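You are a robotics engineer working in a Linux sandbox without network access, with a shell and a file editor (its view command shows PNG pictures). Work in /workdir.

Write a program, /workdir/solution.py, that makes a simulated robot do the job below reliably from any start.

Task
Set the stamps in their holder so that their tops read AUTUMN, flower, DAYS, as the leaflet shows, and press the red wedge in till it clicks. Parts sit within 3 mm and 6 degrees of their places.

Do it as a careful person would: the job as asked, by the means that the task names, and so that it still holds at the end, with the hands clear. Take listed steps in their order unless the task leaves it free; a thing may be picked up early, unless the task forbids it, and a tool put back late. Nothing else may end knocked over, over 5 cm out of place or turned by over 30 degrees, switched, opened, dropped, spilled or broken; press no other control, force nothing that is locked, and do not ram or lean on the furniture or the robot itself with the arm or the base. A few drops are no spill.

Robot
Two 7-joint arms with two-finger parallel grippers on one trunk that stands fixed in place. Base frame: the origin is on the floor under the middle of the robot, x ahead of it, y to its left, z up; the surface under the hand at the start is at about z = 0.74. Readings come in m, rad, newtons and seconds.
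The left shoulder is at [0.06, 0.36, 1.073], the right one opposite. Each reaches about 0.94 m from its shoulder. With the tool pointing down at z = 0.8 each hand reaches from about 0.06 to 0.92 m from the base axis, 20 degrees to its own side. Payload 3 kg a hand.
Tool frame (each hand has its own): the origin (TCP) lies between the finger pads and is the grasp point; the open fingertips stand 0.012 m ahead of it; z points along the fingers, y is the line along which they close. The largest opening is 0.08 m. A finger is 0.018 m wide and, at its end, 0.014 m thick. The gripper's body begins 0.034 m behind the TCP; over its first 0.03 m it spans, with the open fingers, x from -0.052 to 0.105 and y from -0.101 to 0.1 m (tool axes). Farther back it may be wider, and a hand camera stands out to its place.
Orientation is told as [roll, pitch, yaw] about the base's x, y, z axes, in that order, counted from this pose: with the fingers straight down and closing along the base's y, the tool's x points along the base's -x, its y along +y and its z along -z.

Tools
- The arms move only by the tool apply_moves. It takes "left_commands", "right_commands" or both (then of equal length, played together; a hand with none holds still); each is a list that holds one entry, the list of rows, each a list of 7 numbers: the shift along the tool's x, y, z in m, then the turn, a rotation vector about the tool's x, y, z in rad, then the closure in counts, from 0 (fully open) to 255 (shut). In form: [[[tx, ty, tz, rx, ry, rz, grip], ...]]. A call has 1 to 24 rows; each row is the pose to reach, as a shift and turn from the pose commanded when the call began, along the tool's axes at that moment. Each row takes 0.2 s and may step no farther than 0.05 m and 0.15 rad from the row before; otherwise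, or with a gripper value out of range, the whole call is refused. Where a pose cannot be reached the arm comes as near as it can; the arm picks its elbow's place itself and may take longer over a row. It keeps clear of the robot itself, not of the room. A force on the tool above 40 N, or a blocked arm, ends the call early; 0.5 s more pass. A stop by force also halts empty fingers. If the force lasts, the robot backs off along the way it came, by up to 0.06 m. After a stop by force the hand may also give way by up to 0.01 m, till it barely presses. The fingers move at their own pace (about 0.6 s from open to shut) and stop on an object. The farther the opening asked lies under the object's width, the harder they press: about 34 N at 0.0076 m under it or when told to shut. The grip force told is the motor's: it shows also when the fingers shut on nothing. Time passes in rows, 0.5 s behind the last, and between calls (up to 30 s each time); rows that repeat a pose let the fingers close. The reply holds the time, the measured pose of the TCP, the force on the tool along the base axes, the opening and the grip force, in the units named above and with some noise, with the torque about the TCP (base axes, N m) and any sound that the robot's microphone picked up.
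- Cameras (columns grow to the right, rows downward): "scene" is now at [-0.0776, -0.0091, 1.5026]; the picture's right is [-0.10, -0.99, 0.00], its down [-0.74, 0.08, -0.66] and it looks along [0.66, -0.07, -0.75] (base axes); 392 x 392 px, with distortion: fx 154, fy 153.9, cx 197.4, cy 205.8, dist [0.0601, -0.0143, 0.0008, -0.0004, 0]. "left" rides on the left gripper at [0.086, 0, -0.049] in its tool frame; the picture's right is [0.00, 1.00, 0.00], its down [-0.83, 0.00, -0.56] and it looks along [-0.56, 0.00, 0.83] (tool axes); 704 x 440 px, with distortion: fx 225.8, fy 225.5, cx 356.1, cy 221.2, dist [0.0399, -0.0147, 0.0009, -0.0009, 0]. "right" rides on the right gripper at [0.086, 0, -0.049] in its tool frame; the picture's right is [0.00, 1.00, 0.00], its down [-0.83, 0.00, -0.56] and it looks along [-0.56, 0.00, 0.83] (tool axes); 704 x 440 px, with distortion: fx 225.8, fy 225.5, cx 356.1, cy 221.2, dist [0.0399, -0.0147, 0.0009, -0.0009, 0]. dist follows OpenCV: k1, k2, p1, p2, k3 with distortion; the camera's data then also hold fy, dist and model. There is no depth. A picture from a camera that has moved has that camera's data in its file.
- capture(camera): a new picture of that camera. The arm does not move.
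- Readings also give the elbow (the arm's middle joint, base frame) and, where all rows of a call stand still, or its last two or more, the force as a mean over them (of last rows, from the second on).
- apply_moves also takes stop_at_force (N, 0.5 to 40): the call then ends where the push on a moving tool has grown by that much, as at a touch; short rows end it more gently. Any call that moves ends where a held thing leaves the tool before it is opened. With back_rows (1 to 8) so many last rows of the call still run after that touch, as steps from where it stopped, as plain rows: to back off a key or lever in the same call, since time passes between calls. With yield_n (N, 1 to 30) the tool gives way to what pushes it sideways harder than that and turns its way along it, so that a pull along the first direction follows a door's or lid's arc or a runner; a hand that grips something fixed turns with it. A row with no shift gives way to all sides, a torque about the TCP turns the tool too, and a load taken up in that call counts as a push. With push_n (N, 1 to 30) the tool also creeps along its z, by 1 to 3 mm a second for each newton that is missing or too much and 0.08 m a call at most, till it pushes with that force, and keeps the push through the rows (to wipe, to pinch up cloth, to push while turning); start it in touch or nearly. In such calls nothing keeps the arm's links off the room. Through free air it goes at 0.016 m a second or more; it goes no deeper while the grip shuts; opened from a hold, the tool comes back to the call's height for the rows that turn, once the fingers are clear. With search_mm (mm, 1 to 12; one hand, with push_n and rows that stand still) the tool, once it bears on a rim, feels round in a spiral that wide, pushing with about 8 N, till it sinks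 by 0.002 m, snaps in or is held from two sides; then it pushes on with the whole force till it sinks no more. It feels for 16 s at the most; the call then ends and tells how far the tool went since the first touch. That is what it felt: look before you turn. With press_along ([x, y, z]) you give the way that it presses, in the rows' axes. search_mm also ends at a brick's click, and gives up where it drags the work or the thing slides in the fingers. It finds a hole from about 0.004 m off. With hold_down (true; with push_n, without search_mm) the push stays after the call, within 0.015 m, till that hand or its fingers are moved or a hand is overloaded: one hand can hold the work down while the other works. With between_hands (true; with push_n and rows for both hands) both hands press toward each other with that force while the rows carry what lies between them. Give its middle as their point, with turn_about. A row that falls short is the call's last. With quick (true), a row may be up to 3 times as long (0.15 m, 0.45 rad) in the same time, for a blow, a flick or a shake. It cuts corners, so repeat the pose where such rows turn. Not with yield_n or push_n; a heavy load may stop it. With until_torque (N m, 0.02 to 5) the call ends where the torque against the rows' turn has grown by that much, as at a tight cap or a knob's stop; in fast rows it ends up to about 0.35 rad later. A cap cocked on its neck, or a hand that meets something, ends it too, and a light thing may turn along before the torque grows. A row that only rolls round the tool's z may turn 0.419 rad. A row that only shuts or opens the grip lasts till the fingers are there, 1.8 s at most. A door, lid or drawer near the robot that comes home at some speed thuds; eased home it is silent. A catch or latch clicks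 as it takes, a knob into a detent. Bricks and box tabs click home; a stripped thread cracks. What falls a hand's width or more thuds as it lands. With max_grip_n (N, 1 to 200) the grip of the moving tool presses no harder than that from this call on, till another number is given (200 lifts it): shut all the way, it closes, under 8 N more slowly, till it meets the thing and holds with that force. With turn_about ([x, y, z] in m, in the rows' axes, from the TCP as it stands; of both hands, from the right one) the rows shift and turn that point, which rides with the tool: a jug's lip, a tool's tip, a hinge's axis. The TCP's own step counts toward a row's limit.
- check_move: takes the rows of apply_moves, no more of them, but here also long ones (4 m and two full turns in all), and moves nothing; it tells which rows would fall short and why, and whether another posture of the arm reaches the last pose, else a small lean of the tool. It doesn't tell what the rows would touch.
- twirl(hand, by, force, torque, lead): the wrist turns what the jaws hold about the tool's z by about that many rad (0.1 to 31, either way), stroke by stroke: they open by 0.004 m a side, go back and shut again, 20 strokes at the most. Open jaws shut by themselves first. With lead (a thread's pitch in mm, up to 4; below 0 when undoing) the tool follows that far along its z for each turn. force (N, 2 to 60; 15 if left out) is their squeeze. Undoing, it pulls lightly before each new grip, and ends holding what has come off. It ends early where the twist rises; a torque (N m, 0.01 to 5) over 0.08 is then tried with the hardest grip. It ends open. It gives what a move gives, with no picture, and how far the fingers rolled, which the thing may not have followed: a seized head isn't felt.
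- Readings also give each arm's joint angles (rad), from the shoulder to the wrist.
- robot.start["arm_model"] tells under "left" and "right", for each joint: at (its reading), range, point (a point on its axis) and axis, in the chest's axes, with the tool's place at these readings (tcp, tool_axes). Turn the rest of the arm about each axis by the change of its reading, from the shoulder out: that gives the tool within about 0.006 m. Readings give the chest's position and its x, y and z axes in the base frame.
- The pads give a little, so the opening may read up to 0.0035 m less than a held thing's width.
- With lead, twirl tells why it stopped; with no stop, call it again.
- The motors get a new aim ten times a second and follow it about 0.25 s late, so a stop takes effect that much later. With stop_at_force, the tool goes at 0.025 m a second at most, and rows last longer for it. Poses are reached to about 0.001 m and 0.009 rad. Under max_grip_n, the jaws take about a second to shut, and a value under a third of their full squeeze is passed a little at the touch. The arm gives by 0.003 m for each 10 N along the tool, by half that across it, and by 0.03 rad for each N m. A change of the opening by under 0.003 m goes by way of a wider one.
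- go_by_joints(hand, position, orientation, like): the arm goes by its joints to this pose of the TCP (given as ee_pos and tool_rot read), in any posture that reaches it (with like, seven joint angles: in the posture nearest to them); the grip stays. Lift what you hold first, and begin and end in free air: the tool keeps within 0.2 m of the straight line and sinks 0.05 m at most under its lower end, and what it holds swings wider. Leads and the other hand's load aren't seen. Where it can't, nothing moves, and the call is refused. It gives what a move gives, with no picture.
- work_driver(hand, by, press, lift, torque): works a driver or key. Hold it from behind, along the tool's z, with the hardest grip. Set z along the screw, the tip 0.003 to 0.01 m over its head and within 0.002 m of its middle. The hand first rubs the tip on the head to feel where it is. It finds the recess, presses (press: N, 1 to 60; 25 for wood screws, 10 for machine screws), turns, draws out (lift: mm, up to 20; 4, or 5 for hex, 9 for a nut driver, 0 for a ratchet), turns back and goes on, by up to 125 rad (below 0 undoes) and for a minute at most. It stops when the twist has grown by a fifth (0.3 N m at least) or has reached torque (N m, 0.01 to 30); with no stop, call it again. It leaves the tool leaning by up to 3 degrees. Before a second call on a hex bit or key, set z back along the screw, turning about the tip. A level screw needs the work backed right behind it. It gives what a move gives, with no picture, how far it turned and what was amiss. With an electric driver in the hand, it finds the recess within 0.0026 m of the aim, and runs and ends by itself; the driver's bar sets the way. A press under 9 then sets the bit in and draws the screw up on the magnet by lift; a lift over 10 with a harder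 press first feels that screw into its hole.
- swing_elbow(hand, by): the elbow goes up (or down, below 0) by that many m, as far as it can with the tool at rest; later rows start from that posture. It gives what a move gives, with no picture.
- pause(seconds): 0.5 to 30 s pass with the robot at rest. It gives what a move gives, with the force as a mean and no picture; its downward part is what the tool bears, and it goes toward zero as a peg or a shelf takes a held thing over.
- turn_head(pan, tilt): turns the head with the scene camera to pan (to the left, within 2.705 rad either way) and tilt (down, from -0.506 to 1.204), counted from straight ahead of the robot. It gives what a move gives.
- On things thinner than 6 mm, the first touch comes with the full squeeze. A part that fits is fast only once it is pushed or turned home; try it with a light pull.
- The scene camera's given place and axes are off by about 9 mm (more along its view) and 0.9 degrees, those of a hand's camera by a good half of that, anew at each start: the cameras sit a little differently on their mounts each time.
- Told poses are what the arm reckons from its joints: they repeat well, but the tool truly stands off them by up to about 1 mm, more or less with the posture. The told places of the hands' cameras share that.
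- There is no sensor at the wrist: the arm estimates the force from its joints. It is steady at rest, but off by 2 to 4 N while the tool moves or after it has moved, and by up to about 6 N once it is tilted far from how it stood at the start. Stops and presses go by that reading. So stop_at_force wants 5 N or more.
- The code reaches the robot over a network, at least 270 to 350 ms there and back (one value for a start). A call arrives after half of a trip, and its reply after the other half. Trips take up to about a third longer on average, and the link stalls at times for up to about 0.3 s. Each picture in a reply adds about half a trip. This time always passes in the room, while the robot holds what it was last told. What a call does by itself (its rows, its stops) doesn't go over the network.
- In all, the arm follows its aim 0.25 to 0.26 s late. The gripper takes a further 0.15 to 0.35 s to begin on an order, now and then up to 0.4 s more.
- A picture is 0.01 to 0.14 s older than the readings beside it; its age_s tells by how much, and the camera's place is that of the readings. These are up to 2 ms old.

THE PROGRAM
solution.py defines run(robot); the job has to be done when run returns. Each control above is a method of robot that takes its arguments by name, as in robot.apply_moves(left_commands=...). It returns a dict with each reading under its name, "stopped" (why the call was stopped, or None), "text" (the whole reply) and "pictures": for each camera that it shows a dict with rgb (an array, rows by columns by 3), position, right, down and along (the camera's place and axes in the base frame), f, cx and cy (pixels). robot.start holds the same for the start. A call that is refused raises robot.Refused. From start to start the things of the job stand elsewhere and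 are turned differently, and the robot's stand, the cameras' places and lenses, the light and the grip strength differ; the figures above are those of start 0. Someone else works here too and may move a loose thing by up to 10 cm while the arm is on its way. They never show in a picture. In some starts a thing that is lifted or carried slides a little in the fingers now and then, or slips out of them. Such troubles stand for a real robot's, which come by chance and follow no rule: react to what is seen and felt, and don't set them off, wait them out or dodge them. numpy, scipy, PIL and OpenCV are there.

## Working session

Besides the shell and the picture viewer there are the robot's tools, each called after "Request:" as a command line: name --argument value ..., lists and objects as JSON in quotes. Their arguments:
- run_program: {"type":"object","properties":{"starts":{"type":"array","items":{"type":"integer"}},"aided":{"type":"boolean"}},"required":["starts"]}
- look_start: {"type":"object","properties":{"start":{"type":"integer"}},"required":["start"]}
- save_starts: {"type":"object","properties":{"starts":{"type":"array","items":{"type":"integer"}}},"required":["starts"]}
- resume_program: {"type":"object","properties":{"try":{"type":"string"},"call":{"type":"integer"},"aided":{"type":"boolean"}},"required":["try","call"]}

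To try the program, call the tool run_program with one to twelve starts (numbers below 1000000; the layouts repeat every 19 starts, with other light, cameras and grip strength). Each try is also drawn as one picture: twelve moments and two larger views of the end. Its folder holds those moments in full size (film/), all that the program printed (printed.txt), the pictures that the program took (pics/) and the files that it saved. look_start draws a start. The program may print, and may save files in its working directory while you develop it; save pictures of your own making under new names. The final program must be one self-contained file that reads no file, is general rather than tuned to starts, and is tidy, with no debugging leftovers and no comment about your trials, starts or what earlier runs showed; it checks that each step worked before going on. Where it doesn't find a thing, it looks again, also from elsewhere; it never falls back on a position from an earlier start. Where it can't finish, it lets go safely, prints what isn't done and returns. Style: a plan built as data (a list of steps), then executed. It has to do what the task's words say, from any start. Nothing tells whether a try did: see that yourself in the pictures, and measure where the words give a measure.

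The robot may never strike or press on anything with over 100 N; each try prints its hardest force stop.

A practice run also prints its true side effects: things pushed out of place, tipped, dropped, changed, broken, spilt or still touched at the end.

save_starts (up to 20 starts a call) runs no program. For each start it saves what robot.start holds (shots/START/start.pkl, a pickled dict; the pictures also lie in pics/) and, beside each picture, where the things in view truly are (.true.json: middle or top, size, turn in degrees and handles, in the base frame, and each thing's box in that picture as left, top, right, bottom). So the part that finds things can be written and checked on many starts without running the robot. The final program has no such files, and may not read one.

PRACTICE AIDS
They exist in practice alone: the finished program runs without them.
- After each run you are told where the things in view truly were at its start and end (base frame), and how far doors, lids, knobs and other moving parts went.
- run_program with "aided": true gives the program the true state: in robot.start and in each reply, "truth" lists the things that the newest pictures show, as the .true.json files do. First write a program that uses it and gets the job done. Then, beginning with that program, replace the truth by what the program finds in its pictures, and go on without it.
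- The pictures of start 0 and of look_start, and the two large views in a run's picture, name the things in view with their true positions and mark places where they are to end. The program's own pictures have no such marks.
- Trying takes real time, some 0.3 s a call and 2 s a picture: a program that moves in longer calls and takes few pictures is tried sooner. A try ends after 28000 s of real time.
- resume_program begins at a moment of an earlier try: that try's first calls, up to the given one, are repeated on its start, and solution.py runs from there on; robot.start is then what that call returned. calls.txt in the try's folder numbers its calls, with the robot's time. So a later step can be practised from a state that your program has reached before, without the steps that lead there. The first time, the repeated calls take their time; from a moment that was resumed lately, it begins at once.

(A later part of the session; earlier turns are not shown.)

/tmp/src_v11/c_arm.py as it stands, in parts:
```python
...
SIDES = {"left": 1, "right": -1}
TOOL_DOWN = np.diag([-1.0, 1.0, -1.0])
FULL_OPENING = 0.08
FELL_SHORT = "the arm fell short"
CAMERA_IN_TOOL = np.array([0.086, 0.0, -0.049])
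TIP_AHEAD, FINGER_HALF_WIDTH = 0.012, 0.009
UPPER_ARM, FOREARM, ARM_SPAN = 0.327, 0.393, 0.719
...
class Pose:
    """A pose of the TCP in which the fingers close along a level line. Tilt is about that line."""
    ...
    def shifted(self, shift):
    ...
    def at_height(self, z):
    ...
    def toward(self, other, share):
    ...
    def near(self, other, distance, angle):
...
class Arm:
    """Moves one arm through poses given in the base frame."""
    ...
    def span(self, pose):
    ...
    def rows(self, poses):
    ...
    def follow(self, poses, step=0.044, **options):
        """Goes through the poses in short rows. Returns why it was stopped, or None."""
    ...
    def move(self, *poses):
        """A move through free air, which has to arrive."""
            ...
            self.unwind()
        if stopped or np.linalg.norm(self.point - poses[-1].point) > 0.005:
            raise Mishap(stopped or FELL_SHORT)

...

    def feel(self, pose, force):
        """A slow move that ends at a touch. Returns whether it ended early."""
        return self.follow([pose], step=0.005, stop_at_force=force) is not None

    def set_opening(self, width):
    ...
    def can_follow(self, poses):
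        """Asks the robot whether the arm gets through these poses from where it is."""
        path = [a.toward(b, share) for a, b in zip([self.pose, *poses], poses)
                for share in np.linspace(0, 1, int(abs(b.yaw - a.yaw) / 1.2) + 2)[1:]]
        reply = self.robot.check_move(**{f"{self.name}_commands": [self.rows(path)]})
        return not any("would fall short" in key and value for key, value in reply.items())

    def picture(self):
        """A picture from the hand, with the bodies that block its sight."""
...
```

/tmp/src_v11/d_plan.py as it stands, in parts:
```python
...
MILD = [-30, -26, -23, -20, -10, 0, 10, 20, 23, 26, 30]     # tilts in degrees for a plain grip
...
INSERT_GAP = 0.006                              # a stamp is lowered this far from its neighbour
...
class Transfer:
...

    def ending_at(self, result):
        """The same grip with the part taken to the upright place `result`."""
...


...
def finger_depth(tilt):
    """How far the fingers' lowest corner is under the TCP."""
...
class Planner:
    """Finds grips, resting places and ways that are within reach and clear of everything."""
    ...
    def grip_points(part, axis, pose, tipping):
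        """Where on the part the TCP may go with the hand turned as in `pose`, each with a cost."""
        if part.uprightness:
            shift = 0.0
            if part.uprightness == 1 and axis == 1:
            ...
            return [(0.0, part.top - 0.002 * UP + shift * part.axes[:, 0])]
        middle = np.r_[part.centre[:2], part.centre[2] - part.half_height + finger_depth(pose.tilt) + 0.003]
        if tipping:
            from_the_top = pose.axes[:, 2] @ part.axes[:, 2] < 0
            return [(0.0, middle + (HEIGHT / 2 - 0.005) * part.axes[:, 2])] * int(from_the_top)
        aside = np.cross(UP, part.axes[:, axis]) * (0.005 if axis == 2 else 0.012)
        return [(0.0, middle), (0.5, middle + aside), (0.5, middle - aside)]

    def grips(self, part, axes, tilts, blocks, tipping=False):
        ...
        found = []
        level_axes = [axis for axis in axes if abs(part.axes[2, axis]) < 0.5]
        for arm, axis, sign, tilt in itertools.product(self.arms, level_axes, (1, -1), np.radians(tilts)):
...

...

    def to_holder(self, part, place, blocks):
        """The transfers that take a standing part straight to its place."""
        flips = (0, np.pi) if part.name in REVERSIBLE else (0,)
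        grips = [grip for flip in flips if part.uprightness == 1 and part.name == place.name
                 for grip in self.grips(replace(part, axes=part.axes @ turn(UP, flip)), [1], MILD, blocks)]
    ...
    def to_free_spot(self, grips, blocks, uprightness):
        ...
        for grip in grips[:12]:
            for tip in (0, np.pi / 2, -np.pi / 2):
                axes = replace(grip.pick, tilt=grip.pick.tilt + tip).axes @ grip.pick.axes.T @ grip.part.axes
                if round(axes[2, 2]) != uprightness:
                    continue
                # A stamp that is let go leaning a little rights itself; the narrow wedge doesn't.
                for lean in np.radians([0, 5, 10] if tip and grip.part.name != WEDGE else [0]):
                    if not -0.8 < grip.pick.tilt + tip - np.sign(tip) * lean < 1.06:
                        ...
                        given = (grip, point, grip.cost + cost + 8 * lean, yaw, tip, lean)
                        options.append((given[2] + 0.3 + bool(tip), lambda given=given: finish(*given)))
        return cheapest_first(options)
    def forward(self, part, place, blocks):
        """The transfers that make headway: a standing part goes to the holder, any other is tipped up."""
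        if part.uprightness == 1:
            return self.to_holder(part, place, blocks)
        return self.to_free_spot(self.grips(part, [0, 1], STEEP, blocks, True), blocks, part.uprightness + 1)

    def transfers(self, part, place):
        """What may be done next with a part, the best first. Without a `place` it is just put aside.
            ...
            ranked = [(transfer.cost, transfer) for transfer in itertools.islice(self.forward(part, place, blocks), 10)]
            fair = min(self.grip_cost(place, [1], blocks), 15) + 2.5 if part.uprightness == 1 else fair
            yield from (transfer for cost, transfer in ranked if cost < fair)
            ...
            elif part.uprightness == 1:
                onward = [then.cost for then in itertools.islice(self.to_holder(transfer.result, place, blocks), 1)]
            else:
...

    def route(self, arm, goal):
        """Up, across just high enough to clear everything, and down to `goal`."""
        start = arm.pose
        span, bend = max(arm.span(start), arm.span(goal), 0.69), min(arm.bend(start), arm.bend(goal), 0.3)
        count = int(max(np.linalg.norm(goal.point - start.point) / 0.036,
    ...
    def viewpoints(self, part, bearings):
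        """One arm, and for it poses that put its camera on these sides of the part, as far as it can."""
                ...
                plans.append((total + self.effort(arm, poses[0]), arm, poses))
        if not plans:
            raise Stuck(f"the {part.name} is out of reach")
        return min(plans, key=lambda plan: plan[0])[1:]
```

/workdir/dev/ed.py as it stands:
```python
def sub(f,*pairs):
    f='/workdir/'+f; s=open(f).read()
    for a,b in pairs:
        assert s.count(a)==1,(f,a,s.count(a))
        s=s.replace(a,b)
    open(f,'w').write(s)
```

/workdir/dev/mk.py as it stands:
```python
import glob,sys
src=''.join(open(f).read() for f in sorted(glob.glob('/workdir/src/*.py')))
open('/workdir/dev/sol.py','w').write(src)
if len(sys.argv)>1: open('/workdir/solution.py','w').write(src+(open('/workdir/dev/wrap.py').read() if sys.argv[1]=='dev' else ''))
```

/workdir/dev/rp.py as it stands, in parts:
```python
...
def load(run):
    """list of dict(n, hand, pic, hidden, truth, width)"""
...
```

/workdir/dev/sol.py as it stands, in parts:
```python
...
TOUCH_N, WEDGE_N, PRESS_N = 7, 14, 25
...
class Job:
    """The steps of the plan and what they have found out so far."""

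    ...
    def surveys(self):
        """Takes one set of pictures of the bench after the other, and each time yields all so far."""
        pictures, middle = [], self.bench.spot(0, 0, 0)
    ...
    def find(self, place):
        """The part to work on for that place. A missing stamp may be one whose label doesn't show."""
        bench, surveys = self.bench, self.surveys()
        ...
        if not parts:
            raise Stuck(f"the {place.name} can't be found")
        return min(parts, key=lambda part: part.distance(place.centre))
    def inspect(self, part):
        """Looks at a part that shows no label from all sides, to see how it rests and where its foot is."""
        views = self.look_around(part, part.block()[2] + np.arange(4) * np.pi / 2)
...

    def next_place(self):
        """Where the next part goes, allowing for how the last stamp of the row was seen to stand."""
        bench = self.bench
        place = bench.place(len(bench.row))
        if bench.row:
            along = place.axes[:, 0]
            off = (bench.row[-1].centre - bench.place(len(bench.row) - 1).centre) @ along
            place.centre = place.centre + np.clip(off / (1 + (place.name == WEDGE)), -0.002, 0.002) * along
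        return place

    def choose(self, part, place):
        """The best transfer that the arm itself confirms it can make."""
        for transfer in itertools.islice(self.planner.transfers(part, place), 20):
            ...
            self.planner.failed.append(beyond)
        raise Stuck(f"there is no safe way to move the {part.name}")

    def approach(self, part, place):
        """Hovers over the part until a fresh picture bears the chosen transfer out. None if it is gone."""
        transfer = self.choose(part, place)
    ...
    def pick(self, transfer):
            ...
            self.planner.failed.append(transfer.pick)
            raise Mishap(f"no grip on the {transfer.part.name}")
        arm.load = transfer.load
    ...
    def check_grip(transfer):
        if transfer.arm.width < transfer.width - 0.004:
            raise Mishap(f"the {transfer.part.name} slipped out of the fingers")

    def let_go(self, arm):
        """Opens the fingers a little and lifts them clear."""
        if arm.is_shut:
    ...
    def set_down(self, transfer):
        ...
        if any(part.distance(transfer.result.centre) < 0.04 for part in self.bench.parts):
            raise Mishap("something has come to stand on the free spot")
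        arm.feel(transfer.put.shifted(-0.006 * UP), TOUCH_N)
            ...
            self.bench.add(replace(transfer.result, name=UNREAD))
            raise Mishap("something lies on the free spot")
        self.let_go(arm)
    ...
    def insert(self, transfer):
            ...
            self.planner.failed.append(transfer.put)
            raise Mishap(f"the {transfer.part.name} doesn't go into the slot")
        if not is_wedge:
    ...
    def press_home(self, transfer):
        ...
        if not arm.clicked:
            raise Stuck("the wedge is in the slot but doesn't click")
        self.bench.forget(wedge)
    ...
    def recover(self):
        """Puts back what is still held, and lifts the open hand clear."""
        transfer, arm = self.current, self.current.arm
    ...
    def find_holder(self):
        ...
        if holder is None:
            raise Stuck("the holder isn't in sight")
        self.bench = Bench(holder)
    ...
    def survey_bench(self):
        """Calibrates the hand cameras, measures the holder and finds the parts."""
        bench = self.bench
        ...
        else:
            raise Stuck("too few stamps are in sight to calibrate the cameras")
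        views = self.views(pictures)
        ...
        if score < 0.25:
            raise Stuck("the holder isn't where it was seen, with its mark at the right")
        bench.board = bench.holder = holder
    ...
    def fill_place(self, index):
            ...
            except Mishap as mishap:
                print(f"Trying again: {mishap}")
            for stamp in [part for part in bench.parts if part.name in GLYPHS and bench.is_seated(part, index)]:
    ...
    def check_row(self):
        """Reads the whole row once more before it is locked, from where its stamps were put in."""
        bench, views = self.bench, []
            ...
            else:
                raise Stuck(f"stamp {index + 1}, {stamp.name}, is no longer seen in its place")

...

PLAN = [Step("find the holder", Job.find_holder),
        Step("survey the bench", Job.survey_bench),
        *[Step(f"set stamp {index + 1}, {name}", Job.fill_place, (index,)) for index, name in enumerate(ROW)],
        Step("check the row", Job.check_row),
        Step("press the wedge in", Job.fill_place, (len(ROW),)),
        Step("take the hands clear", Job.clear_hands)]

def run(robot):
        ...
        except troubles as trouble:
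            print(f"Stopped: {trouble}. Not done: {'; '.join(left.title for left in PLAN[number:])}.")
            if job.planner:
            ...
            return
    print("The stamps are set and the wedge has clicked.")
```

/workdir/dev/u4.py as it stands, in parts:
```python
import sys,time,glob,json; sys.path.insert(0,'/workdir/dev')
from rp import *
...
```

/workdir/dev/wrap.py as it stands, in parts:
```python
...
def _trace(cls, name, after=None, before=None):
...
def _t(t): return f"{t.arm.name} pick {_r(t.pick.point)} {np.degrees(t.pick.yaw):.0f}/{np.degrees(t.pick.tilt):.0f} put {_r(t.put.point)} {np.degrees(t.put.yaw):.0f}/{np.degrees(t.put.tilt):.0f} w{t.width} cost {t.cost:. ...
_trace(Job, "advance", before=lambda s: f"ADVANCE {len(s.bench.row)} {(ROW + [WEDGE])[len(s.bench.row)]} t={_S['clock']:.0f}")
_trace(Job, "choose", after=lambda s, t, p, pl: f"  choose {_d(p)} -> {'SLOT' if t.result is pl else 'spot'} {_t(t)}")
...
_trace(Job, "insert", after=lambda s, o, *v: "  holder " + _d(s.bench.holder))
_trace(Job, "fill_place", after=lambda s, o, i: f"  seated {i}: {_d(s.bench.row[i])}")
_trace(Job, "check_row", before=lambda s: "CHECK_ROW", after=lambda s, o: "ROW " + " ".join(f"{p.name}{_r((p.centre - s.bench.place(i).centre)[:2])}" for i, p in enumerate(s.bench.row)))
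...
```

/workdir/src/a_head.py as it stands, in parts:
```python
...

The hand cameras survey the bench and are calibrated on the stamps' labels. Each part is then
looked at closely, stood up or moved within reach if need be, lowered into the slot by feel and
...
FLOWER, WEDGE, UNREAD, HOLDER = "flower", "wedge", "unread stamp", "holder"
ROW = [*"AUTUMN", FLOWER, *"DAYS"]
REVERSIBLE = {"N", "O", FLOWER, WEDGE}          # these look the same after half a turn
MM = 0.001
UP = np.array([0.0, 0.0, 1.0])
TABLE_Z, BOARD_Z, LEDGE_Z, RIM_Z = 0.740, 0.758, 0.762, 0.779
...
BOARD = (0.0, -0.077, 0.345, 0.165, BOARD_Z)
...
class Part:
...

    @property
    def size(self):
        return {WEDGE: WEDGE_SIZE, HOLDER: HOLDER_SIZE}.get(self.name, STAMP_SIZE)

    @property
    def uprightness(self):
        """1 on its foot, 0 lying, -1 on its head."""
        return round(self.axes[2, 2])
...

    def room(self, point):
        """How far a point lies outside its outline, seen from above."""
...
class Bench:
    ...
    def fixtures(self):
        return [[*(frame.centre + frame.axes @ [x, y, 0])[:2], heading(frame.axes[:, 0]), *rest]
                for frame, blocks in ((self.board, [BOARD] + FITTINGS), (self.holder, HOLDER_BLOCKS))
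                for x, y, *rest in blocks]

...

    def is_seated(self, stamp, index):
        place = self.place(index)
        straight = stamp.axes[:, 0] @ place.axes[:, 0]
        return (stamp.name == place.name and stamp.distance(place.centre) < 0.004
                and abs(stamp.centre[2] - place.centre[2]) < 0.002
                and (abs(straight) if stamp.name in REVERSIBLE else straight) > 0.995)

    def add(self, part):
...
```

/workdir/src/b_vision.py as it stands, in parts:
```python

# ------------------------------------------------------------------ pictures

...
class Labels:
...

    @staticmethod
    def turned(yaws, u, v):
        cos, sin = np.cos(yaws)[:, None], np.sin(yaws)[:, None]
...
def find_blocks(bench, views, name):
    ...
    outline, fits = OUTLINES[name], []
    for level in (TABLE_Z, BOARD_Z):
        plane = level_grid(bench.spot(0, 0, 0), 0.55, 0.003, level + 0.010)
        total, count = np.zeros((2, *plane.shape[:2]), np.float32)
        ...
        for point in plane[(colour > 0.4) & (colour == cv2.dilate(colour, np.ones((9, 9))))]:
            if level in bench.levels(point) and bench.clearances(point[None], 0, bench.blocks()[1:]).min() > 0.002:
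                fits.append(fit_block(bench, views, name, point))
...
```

```bash
cd /workdir && python3 - <<'E'
import sys; sys.path.insert(0,'dev')
from ed import sub
sub('src/b_vision.py',
('''    for level in (TABLE_Z, BOARD_Z):
        plane = level_grid(bench.spot(0, 0, 0), 0.55, 0.003, level + 0.010)''','''    known = np.delete(bench.blocks(), range(1 + len(HOLDER_BLOCKS)), axis=0)
    for level in (TABLE_Z, BOARD_Z, RIM_Z):
        plane = level_grid(bench.spot(0, 0, 0), 0.55, 0.003, level + 0.010)'''),
("bench.clearances(point[None], 0, bench.blocks()[1:]).min() > 0.002:","bench.clearances(point[None], 0, known).min() > 0.002:"),
)
sub('src/a_head.py',
('''                for frame, blocks in ((self.board, [BOARD] + FITTINGS), (self.holder, HOLDER_BLOCKS))
''','''                for frame, blocks in ((self.board, [BOARD]), (self.holder, HOLDER_BLOCKS), (self.board, FITTINGS))
'''))
sub('src/c_arm.py',
('''        if stopped or np.linalg.norm(self.point - poses[-1].point) > 0.005:
''','''        if stopped or np.linalg.norm(self.point - poses[-1].point) > 0.012:
'''),
('''    def feel(self, pose, force):
        """A slow move that ends at a touch. Returns whether it ended early."""
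        return self.follow([pose], step=0.005, stop_at_force=force) is not None
''','''    def feel(self, *poses, force=TOUCH_N):
        """A slow move that ends at a touch. Returns whether it ended early."""
        return self.follow(poses, step=0.005, stop_at_force=force) is not None
'''),
("FULL_OPENING = 0.08\n","FULL_OPENING = 0.08\nTOUCH_N, WEDGE_N, PRESS_N = 7, 14, 25\n"),
('''        path = [a.toward(b, share) for a, b in zip([self.pose, *poses], poses)
                for share in np.linspace(0, 1, int(abs(b.yaw - a.yaw) / 1.2) + 2)[1:]]
        reply = self.robot.check_move(**{f"{self.name}_commands": [self.rows(path)]})
''','''        reply = self.robot.check_move(**{f"{self.name}_commands": [self.rows(poses)]})
'''),
)
sub('src/d_plan.py',
('''        if part.uprightness:
            shift = 0.0''','''        if part.uprightness and not part.leans:
            shift = 0.0'''),
('''        middle = np.r_[part.centre[:2], part.centre[2] - part.half_height + finger_depth(pose.tilt) + 0.003]
''','''        middle = part.centre + UP * max(finger_depth(pose.tilt) + 0.003 - part.half_height, 0)
'''),
('''        aside = np.cross(UP, part.axes[:, axis]) * (0.005 if axis == 2 else 0.012)
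''','''        aside = 0.005 * np.cross(UP, part.axes[:, 2]) if axis == 2 else 0.012 * part.axes[:, 2]
'''),
("if abs(part.axes[2, axis]) < 0.5]","if abs(part.axes[2, axis]) < 0.15]"),
("if part.uprightness == 1 and part.name == place.name","if part.stands and part.name == place.name"),
('''            for tip in (0, np.pi / 2, -np.pi / 2):
                axes = replace(grip.pick, tilt=grip.pick.tilt + tip).axes @ grip.pick.axes.T @ grip.part.axes
''','''            for tip in grip.slant + np.array([0, np.pi / 2, -np.pi / 2]):
                axes = replace(grip.pick, tilt=grip.pick.tilt + tip).axes @ grip.pick.axes.T @ grip.part.axes
'''),
('''[0, 5, 10] if tip and grip.part.name != WEDGE else [0]''','''[0, 5, 10] if abs(tip) > 1 and grip.part.name != WEDGE else [0]'''),
("given[2] + 0.3 + bool(tip)","given[2] + 0.3 + (abs(tip) > 1)"),
('''    def ending_at(self, result):''','''    @property
    def slant(self):
        """The least change of tilt that brings the part level."""
        x, _, z = self.pick.axes.T @ self.part.axes[:, np.argmax(abs(self.part.axes[2]))]
        return wrap(2 * (np.arctan2(x, -z) - self.pick.tilt)) / 2

    def ending_at(self, result):'''),
('''        if part.uprightness == 1:
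            return self.to_holder(part, place, blocks)
''','''        if part.uprightness == 1 or part.leans:
            return self.to_place(part, place, blocks)
'''),
("def to_holder(self","def to_place(self"),
("self.to_holder(transfer.result","self.to_place(transfer.result"),
("+ 2.5 if part.uprightness == 1 else fair","+ 2.5 if part.stands else fair"),
('''    def route(self, arm, goal):
        """Up, across just high enough to clear everything, and down to `goal`."""
        start = arm.pose
''','''    def route(self, arm, start, goal):
        """Up, across just high enough to clear everything, and down to `goal`."""
'''),
('''    @staticmethod
    def hover(pose):''','''    def confirm(self, transfer):
        """Whether the arm itself says that it gets to both ends of the transfer."""
        way = [transfer.arm.pose]
        for pose in (transfer.pick, transfer.put):
            leg = self.route(transfer.arm, way[-1], self.hover(pose))
            way += leg[::-(len(leg) // 9 + 1)][::-1] + [pose]
            if not transfer.arm.can_follow(way[1:]):
                self.failed.append(pose)
                return False
        return True

    @staticmethod
    def hover(pose):'''),
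('''        if not plans:
            raise Stuck(f"the {part.name} is out of reach")
        return min(plans, key=lambda plan: plan[0])[1:]
''','''        return min(plans, key=lambda plan: plan[0], default=(0, None, []))[1:]
'''),
)
E
cat > src/e_job.py <<'E'

# ------------------------------------------------------------------ the job

# Camera poses for the left hand, mirrored for the right: ahead of and beside the board's middle,
# height, yaw, tilt. The second set looks from elsewhere and takes in the table round the board.
SURVEYS = [[(-0.18, 0.30, 0.99, 0.0, 0.35), (-0.02, 0.30, 0.98, 0.0, 0.1), (-0.03, 0.07, 0.97, 0.0, 0.0),
            (-0.16, 0.08, 0.98, 0.0, 0.6), (-0.02, 0.22, 0.91, -1.57, 0.0), (0.03, 0.16, 0.92, -2.95, 0.0)],
           [(-0.03, 0.43, 0.97, 0.0, 0.2), (-0.24, 0.40, 0.97, 0.0, 0.5), (-0.28, 0.14, 0.97, 0.0, 0.5),
            (-0.10, 0.17, 0.95, 0.0, 0.3), (-0.07, 0.02, 0.93, 0.0, 0.0), (0.04, 0.30, 0.93, -1.57, 0.0),
            (0.02, 0.10, 0.93, -2.6, 0.0)]]
TRIES = 24      # transfers and recoveries that may be spent on bringing one part to its place


class Job:
    """The steps of the plan and what they have found out so far."""

    def __init__(self, robot):
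        self.robot = robot
        self.arms = [Arm(robot, name) for name in SIDES]
        self.labels = Labels()
        self.bench = self.planner = self.mounts = None
        self.current = None     # the transfer that is under way
        self.mishaps = 0
        self.lookouts = {}      # for each stamp of the row, an arm and a pose from which it was seen

    # Looking.

    def make_way(self, arm=None):
        for other in self.arms:
            if other is not arm and not other.pose.near(other.rest, 0.02, 0.1):
                other.move(*self.planner.route(other, other.pose, other.rest))

    def travel(self, arm, goal):
        self.make_way(arm)
        arm.move(*self.planner.route(arm, arm.pose, goal))

    def views(self, pictures):
        return [View(picture, self.mounts[hand], hidden) for hand, picture, hidden in pictures]

    def look(self, arm):
        views = self.views([arm.picture()])
        self.labels.update(self.bench, views)
        return views[0]

    def look_around(self, part, bearings):
        arm, poses = self.planner.viewpoints(part, bearings)
        pictures = []
        for pose in poses:
            self.travel(arm, pose)
            pictures.append(arm.picture())
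        views = self.views(pictures)
        self.labels.update(self.bench, views)
        return views

    def surveys(self):
        """Takes one set of pictures of the bench after the other, and each time yields all so far."""
        pictures, middle = [], self.bench.spot(0, 0, 0)
        for poses in SURVEYS:
            for arm, (ahead, beside, z, yaw, tilt) in itertools.product(self.arms, poses):
                pose = Pose(middle + [ahead, arm.side * beside, z], arm.side * yaw, tilt)
                pose = pose.shifted(-pose.axes @ CAMERA_IN_TOOL)
                if arm.span(pose) < ARM_SPAN - 0.006:
                    with contextlib.suppress(Mishap):
                        arm.set_opening(FULL_OPENING)
                        self.travel(arm, pose)
                        pictures.append(arm.picture())
            yield pictures

    def take_stock(self, views):
        self.bench.parts = [part for part in self.bench.parts if part.name in GLYPHS]
        self.labels.update(self.bench, views)
        find_blocks(self.bench, views, WEDGE)
        if self.bench.missing_stamps():
            find_blocks(self.bench, views, UNREAD)

    def find(self, place):
        """The part to work on for that place. A missing stamp may be one whose label doesn't show."""
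        bench, surveys = self.bench, self.surveys()
        while not bench.named(place.name) and (place.name == WEDGE or bench.missing_stamps() > 0):
            pictures = next(surveys, None)
            if pictures is None:
                break
            self.take_stock(self.views(pictures))
        parts = bench.named(place.name) or bench.named(UNREAD) * (place.name != WEDGE)
        if not parts:
            raise Stuck(f"the {place.name} can't be found")
        return min(parts, key=lambda part: part.distance(place.centre))

    def inspect(self, part):
        """Looks at a part that shows no label from all sides, to see how it rests and where its foot is."""
        views = self.look_around(part, part.block()[2] + np.arange(4) * np.pi / 2)
        if part not in self.bench.parts:
            return None
        self.bench.forget(part)
        score, part = fit_block(self.bench, views, part.name, part.centre)
        if score < 0.27:
            return None
        part = tell_ends(views, part)[1]
        if part.name == UNREAD and part.stands:
            return None
        self.bench.add(part)
        return part

    # Handling.

    def choose(self, part, place):
        """The best transfer that the arm itself confirms it can make."""
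        for transfer in itertools.islice(self.planner.transfers(part, place), 20):
            self.make_way(transfer.arm)
            if self.planner.confirm(transfer):
                return transfer
        self.make_way()
        self.bench.forget(part)
        raise Mishap(f"there is no safe way to move the {part.name}")

    def approach(self, part, place):
        """Hovers over the part until a fresh picture bears the chosen transfer out. None if it is gone."""
        transfer = self.choose(part, place)
        for _ in range(3):
            planned, arm = transfer, transfer.arm
            arm.set_opening(transfer.opening)
            self.travel(arm, self.planner.hover(transfer.pick))
            view = self.look(arm)
            if part.name not in GLYPHS and view.shows(part.centre, 0.01, 1.2 * MM):
                if OUTLINES[part.name].fit([view], part)[0] < 0.2:
                    self.bench.forget(part)
            if part not in self.bench.parts:
                return None
            transfer = self.choose(part, place)
            if transfer.arm is arm and transfer.pick.near(planned.pick, 0.01, 0.3):
                break
        return transfer

    def pick(self, transfer):
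        arm = transfer.arm
        arm.set_opening(transfer.opening)
        self.travel(arm, self.planner.hover(transfer.pick))
        blocked = arm.feel(transfer.pick)
        if not blocked:
            arm.set_opening(0.0)
        if blocked or abs(arm.width - (transfer.width - 0.001)) > 0.002:
            self.planner.failed.append(transfer.pick)
            raise Mishap(f"no grip on the {transfer.part.name}")
        arm.load = transfer.load
        self.bench.forget(transfer.part)

    @staticmethod
    def check_grip(transfer):
        if transfer.arm.width < transfer.width - 0.004:
            raise Mishap(f"the {transfer.part.name} slipped out of the fingers")

    def let_go(self, arm):
        """Opens the fingers a little and lifts them clear."""
        arm.load = np.zeros((0, 3))
        if arm.is_shut:
            arm.set_opening(arm.width + 0.010)
        clear = self.planner.hover(arm.pose.at_height(min(arm.point[2], 0.8)))
        if clear.point[2] > arm.point[2]:
            arm.move(clear)

    def set_down(self, transfer):
        arm = transfer.arm
        self.look(arm)
        if any(part.distance(transfer.result.centre) < 0.03 for part in self.bench.parts):
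            raise Mishap("something has come to stand on the free spot")
        arm.feel(transfer.put.shifted(-0.008 * UP))
        self.check_grip(transfer)
        if arm.point[2] > transfer.put.point[2] + 0.012:
            self.bench.add(replace(transfer.result, name=UNREAD))
            raise Mishap("something lies on the free spot")
        self.let_go(arm)
        self.bench.add(replace(transfer.result))
        self.look(arm)

    def insert(self, transfer):
        """Lowers the part into the slot. A stamp is then slid up to its neighbour, the wedge pushed home."""
        arm, is_wedge = transfer.arm, transfer.part.name == WEDGE
        score, holder = shift_holder([self.look(arm)], self.bench.holder, 1, 0.0025, 0.2 * MM)
        self.bench.holder = holder if score > 0.15 else self.bench.holder
        transfer = transfer.ending_at(self.bench.next_place())
        along, across = transfer.result.axes.T[:2]
        for aside in (0.0, 0.0015, -0.0015):
            entry = transfer.put.shifted(aside * across + (0 if is_wedge else INSERT_GAP) * along)
            arm.move(entry.at_height(arm.pose.point[2]))
            arm.feel(entry.shifted(-0.008 * UP), force=WEDGE_N if is_wedge else TOUCH_N)
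            self.check_grip(transfer)
            if arm.point[2] < entry.point[2] + 0.010 or is_wedge and arm.clicked:
                break
            arm.move(arm.pose.shifted(0.012 * UP))
        else:
            self.planner.failed.append(transfer.put)
            raise Mishap(f"the {transfer.part.name} doesn't go into the slot")
        if not is_wedge:
            lifted = arm.pose.shifted(0.0015 * UP)
            arm.feel(lifted, lifted.shifted(-(INSERT_GAP + 0.006) * along))
        self.let_go(arm)
        self.bench.add(transfer.result)
        self.look(arm)
        self.lookouts[len(self.bench.row)] = arm, arm.pose

    def press_home(self, wedge, place):
        """Presses on the top of the wedge, which stands in its place, with the shut fingers."""
        grips = self.planner.grips(place, [1], MILD, self.bench.blocks(wedge))
        if not grips:
            raise Stuck("the fingers can't get at the wedge")
        arm, home = grips[0].arm, replace(grips[0].pick, point=place.top + UP * finger_depth(grips[0].pick.tilt))
        home.point[:2] -= (home.axes @ [FINGER_HALF_WIDTH * -np.sign(home.tilt), 0, TIP_AHEAD])[:2]
        arm.set_opening(0.0)
        self.travel(arm, self.planner.hover(home))
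        arm.feel(home.shifted(-0.008 * UP), force=PRESS_N)
        self.let_go(arm)
        if not arm.clicked:
            raise Stuck("the wedge is in the slot but doesn't click")

    def recover(self):
        """Puts back what is still held, and lifts the open hand clear."""
        transfer, arm = self.current, self.current.arm
        if len(arm.load) and arm.width > transfer.width - 0.004:
            self.travel(arm, self.planner.hover(transfer.pick))
            arm.feel(transfer.pick.shifted(-0.004 * UP))
            self.bench.add(transfer.part)
        self.let_go(arm)
        self.current = None
        self.look(arm)

    def advance(self, place):
        """Takes the part for that place one transfer nearer to it, or moves aside what is in its way."""
        part = self.find(place)
        obstacle = self.planner.obstacle(part, place)
        if obstacle:
            part, place = obstacle, None
        part = part if part.name in GLYPHS else self.inspect(part)
        if part and place and part.name == WEDGE and part.uprightness and part.distance(place.centre) < 0.008:
            return self.press_home(part, place)
        transfer = self.current = part and self.approach(part, place)
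        if transfer:
            self.pick(transfer)
            self.travel(transfer.arm, self.planner.hover(transfer.put))
            self.check_grip(transfer)
            into_slot = transfer.result is place and place not in self.bench.spares
            (self.insert if into_slot else self.set_down)(transfer)
            self.current = None

    def bring(self, place, arrived):
        """Works on the part for that place until it has `arrived`, clearing up after any mishap."""
        for _ in range(TRIES):
            if arrived() and not self.current:
                return
            try:
                self.recover() if self.current else self.advance(place)
            except Mishap as mishap:
                self.mishaps += 1
                print(f"Trying again: {mishap}")
        raise Stuck(f"the {place.name} won't go to its place")

    # The steps.

    def find_holder(self):
        holder = spot_holder([View(picture) for picture in self.robot.start["pictures"].values()])
        for pan, tilt in ((0.0, 0.85), (0.4, 0.8), (-0.4, 0.8)):
            if holder is None:
                for arm in self.arms:
                    arm.move(arm.rest.at_height(1.1))
                self.robot.turn_head(pan=pan, tilt=tilt)
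                holder = spot_holder([View(self.robot.capture(camera="scene")["pictures"]["scene"])])
        if holder is None:
            raise Stuck("the holder isn't in sight")
        self.bench = Bench(holder)
        self.planner = Planner(self.bench, self.arms)

    def survey_bench(self):
        """Calibrates the hand cameras, measures the holder and finds the parts."""
        bench = self.bench
        for pictures in self.surveys():
            views = [View(picture, hidden=hidden) for _, picture, hidden in pictures]
            bench.board = bench.holder = measure_holder(views, bench.holder)[1]
            self.mounts = calibrate(self.labels, bench, pictures)
            if self.mounts:
                break
        else:
            raise Stuck("too few stamps are in sight to calibrate the cameras")
        views = self.views(pictures)
        score, holder = measure_holder(views, bench.holder)
        if score < 0.25:
            raise Stuck("the holder isn't where it was seen, with its mark at the right")
        bench.board = bench.holder = holder
        self.take_stock(views)
        bench.spares = [replace(part) for part in bench.parts if part.name in GLYPHS and part.name not in ROW]

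    def set_stamp(self, index):
        """Brings the stamp of that number to the holder, until a picture shows it in its place."""
        bench = self.bench

        def seated():
            return [stamp for stamp in bench.named(ROW[index]) if bench.is_seated(stamp, index)]

        self.bring(bench.next_place(), seated)
        bench.row.append(seated()[0])
        bench.forget(bench.row[-1])

    def check_row(self):
        """Reads the whole row once more before it is locked, from where its stamps were put in."""
        bench, views = self.bench, []
        for index, stamp in enumerate(bench.row):
            for lookout in (None, min(index + 2, len(ROW) - 1), index):
                if lookout in self.lookouts:
                    arm, pose = self.lookouts[lookout]
                    self.travel(arm, pose)
                    views.append(self.look(arm))
                score, seen = self.labels.fit(views, stamp.name, stamp.top, heading(stamp.axes[:, 0]))
                if score > STILL_THERE and bench.is_seated(seen, index):
                    break
            else:
                raise Stuck(f"stamp {index + 1}, {stamp.name}, is no longer seen in its place")

    def lock_row(self):
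        for arm in self.arms:
            arm.clicked = False
        self.bring(self.bench.next_place(), lambda: any(arm.clicked for arm in self.arms))
        self.bench.parts = [part for part in self.bench.parts if part.name != WEDGE]
        self.bench.row.append(self.bench.next_place())

    def mind_spares(self):
        """After a mishap, looks whether the spare stamps still stand as they did, and puts them back if not."""
        for home in self.bench.spares if self.mishaps else []:
            self.look_around(home, [np.pi])
            self.bring(home, lambda: any(part.distance(home.centre) < 0.02 and part.axes[:, 0] @ home.axes[:, 0] > 0.95
                                         for part in self.bench.named(home.name)))

    def clear_hands(self):
        if self.current:
            self.recover()
        self.make_way()


@dataclass
class Step:
    title: str
    action: Callable
    arguments: tuple = ()


PLAN = [Step("find the holder", Job.find_holder),
        Step("survey the bench", Job.survey_bench),
        *[Step(f"set stamp {index + 1}, {name}", Job.set_stamp, (index,)) for index, name in enumerate(ROW)],
        Step("check the row", Job.check_row),
        Step("press the wedge in till it clicks", Job.lock_row),
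        Step("see that the spare stamps stand as before", Job.mind_spares),
        Step("take the hands clear", Job.clear_hands)]


def run(robot):
    job, troubles = Job(robot), (Stuck, Mishap, robot.Refused)
    for number, step in enumerate(PLAN):
        try:
            step.action(job, *step.arguments)
        except troubles as trouble:
            print(f"Stopped: {trouble}. Not done: {'; '.join(left.title for left in PLAN[number:])}.")
            if job.planner:
                with contextlib.suppress(*troubles):
                    job.clear_hands()
            return
    print("The stamps are set and the wedge has clicked.")
E
python3 - <<'E'
import sys; sys.path.insert(0,'/workdir/dev')
from ed import sub
sub('src/a_head.py',
('''    def is_seated(self, stamp, index):
        place = self.place(index)
        straight = stamp.axes[:, 0] @ place.axes[:, 0]
        return (stamp.name == place.name and stamp.distance(place.centre) < 0.004
                and abs(stamp.centre[2] - place.centre[2]) < 0.002
                and (abs(straight) if stamp.name in REVERSIBLE else straight) > 0.995)
''','''    def next_place(self):
        """Where the next part goes, allowing for how the last stamp of the row was seen to stand."""
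        place = self.place(len(self.row))
        if self.row:
            along = place.axes[:, 0]
            off = (self.row[-1].centre - self.place(len(self.row) - 1).centre) @ along
            place.centre = place.centre + np.clip(off / (1 + (place.name == WEDGE)), -0.002, 0.002) * along
        return place

    def is_seated(self, stamp, index):
        return stamp.is_at(self.place(index), 0.004, 0.1)
'''),
('''    def room(self, point):''','''    def is_at(self, place, distance, angle):
        straight = self.axes[:, 0] @ place.axes[:, 0]
        return (self.distance(place.centre) < distance and abs(self.centre[2] - place.centre[2]) < 0.002
                and (abs(straight) if self.name in REVERSIBLE else straight) > np.cos(angle))

    def room(self, point):'''))
sub('src/e_job.py',
('''            self.bring(home, lambda: any(part.distance(home.centre) < 0.02 and part.axes[:, 0] @ home.axes[:, 0] > 0.95
                                         for part in self.bench.named(home.name)))
''','''            self.bring(home, lambda: any(part.is_at(home, 0.02, 0.3) for part in self.bench.named(home.name)))
'''))
sub('dev/wrap.py',
('''_trace(Job, "advance", before=lambda s: f"ADVANCE {len(s.bench.row)} {(ROW + [WEDGE])[len(s.bench.row)]} t={_S['clock']:.0f}")''','''_trace(Job, "advance", before=lambda s, pl: f"ADVANCE {len(s.bench.row)} {pl.name} t={_S['clock']:.0f}")'''),
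('_trace(Job, "fill_place"','_trace(Job, "press_home", before=lambda s, *a: "  PRESS")\n_trace(Job, "set_stamp"'),
)
E
python3 dev/mk.py; (python3 dev/u4.py 0 0 0 2 3 8 > /tmp/a.txt 2>&1 & python3 dev/u4.py 1 0 7 10 14 18 > /tmp/b.txt 2>&1; wait; cat /tmp/a.txt /tmp/b.txt)
```

```text
0 A:~r0(1)l0(4) U:~r-26(3)l0(3) T:l0(4) U:r0(5) M:~l0(1)l0(4) N:r-10(6) f:~r0(4)^l45>-45(4)r0(4) D:^r35>-45(6)r0(4) A:r0(3) Y:~r-10(1)r0(3) S:r0(3) w:r0(2) 13s
2 A:~l0(1)l0(3) U:l0(3) T:^r35>-45(6)l0(4) U:~r0(1)l0(3) M:l0(3) N:l0(3) f:~l0(1)l0(3) D:l0(3) A:l0(3) Y:l0(3) S:l0(3) w:l0(3) 7s
3 A:l0(4) U:~r0(1)l0(5) T:l0(6) U:~r-10(5)^r40>-45(5)l0(6) M:~l0(4)^r-35>55(3)l-10(6) N:l-10(8) f:l-20(9) D:~l-30(4)r-23(10) A:~l0(1)r-20(8) Y:~r0(1)r-10(8) S:r-10(7) w:r-10(3) 9s
8 A:~l0(1)l0(3) U:~r0(0)l0(4) T:l0(4) U:~r0(1)l0(4) M:~l0(1)l0(4) N:r0(4) f:r0(3) D:~r0(1)r0(3) A:~l0(1)r0(3) Y:r0(5) S:r0(3) w:~r-20(2)r0(2) 3s
7 A:~l0(1)l0(3) U:~l0(1)~l0(1)l0(3) T:l0(5) U:l0(3) M:l0(5) N:l0(4) f:l0(3) D:~l0(1)l0(3) A:^r40>-45(4)~l0(1)l0(4) Y:l0(6) S:~l0(1)l0(4) w:~r0(5)^l-30>60(4)r0(2) 5s
10 A:l0(4) U:l0(5) T:l0(4) U:~r-10(1)l0(3) M:l0(3) N:l0(3) f:~l10(5)^r-30>60(3)l0(3) D:l0(3) A:l0(3) Y:l0(4) S:~r0(1)l0(3) w:l0(2) 5s
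14 A:l0(3) U:~l-10(1)l0(3) T:l0(5) U:~r0(1)l0(3) M:l0(5) N:l0(3) f:^l-30>60(7)l0(4) D:l0(3) A:l0(3) Y:^l35>-45(6)~r0(1)l0(3) S:r0(4) w:l0(2) 9s
18 A:l-23(8) U:l0(5) T:l0(6) U:~r0(1)l0(6) M:l-10(7) N:l-10(8) f:^r-30>60(6)l-20(9) D:r-20(10) A:~l0(1)r-20(8) Y:r-10(8) S:~l0(1)r-10(6) w:r-10(4) 5s
```

```bash
cd /workdir && python3 - <<'E'
import sys; sys.path.insert(0,'/workdir/dev')
from ed import sub
sub('src/e_job.py',
('''        self.look(arm)
        self.lookouts[len(self.bench.row)] = arm, arm.pose
''','''        if not is_wedge:
            self.look(arm)
            self.lookouts[len(self.bench.row)] = arm, arm.pose
        elif not arm.clicked:
            self.press_home(transfer.result, transfer.result)
'''))
E
python3 dev/mk.py dev
cat > dev/x2.py <<'E'
# refit all recorded inspections with the present code
import sys,time; sys.path.insert(0,'/workdir/dev')
from rp import *
for f in sys.argv[1:]:
  for i in pickle.load(open(f,'rb')):
    b=Bench(i['bench'].holder); name=WEDGE if 'inspected wedge' in i['line'] else UNREAD
    s,p=fit_block(b,i['views'],name,i['c']); s2,p=tell_ends(i['views'],p)
    t=i['t']; bad=p.leans or abs(abs(p.uprightness)-(t['tilt']<5))>0 or np.linalg.norm(p.centre-t['centre'])>.004 or p.uprightness<0
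    print(('BAD ' if bad else 'ok ')+name[0], i['run'], '%.2f'%s, p.axes[2].round(2) if bad else '', (p.centre-t['centre']).round(4) if bad else '',t['tilt'])
E
(python3 dev/x2.py /tmp/i1.pkl > /tmp/a.txt 2>&1 & python3 dev/x2.py /tmp/i2.pkl > /tmp/b.txt 2>&1; wait; cat /tmp/a.txt /tmp/b.txt | grep -v "^ok"; cat /tmp/a.txt /tmp/b.txt | grep "^ok u" | awk '{print $4}' | sort -n | tr '\n' ' '; echo; cat /tmp/a.txt /tmp/b.txt | grep "^ok w" | awk '{print $4}' | sort -n | head -5 | tr '\n' ' ')
```

```text
Traceback (most recent call last):
  File "/workdir/dev/x2.py", line 7, in <module>
    s,p=fit_block(b,i['views'],name,i['c']); s2,p=tell_ends(i['views'],p)
                                                  ~~~~~~~~~^^^^^^^^^^^^^^
  File "/workdir/dev/sol.py", line 624, in tell_ends
    outline = OUTLINES[part.name]
                       ^^^^^^^^^
AttributeError: 'NoneType' object has no attribute 'name'
0.34 0.41 0.42 0.42 0.42 0.43 0.43 0.43 0.43 0.43 0.43 0.44 0.44 0.44 0.44 0.47 0.48 0.48 0.49 0.49 0.50 0.51 0.51 0.54 0.60 
0.43 0.44 0.45 0.45 0.46 
```

```bash
cd /workdir && sed -i "s/    s,p=fit_block(b,i\['views'\],name,i\['c'\]); s2/    s,p=fit_block(b,i['views'],name,i['c'])\n    if p is None: continue\n    s2/" dev/x2.py && python3 dev/x2.py /tmp/i1.pkl > /tmp/a.txt 2>&1; grep -v "^ok" /tmp/a.txt; grep -c ok /tmp/a.txt /tmp/b.txt
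```

```text
BAD w 011_start42 0.29 [0. 0. 1.] [ 0.     -0.0004 -0.007 ] 0
/tmp/a.txt:31
/tmp/b.txt:51
```

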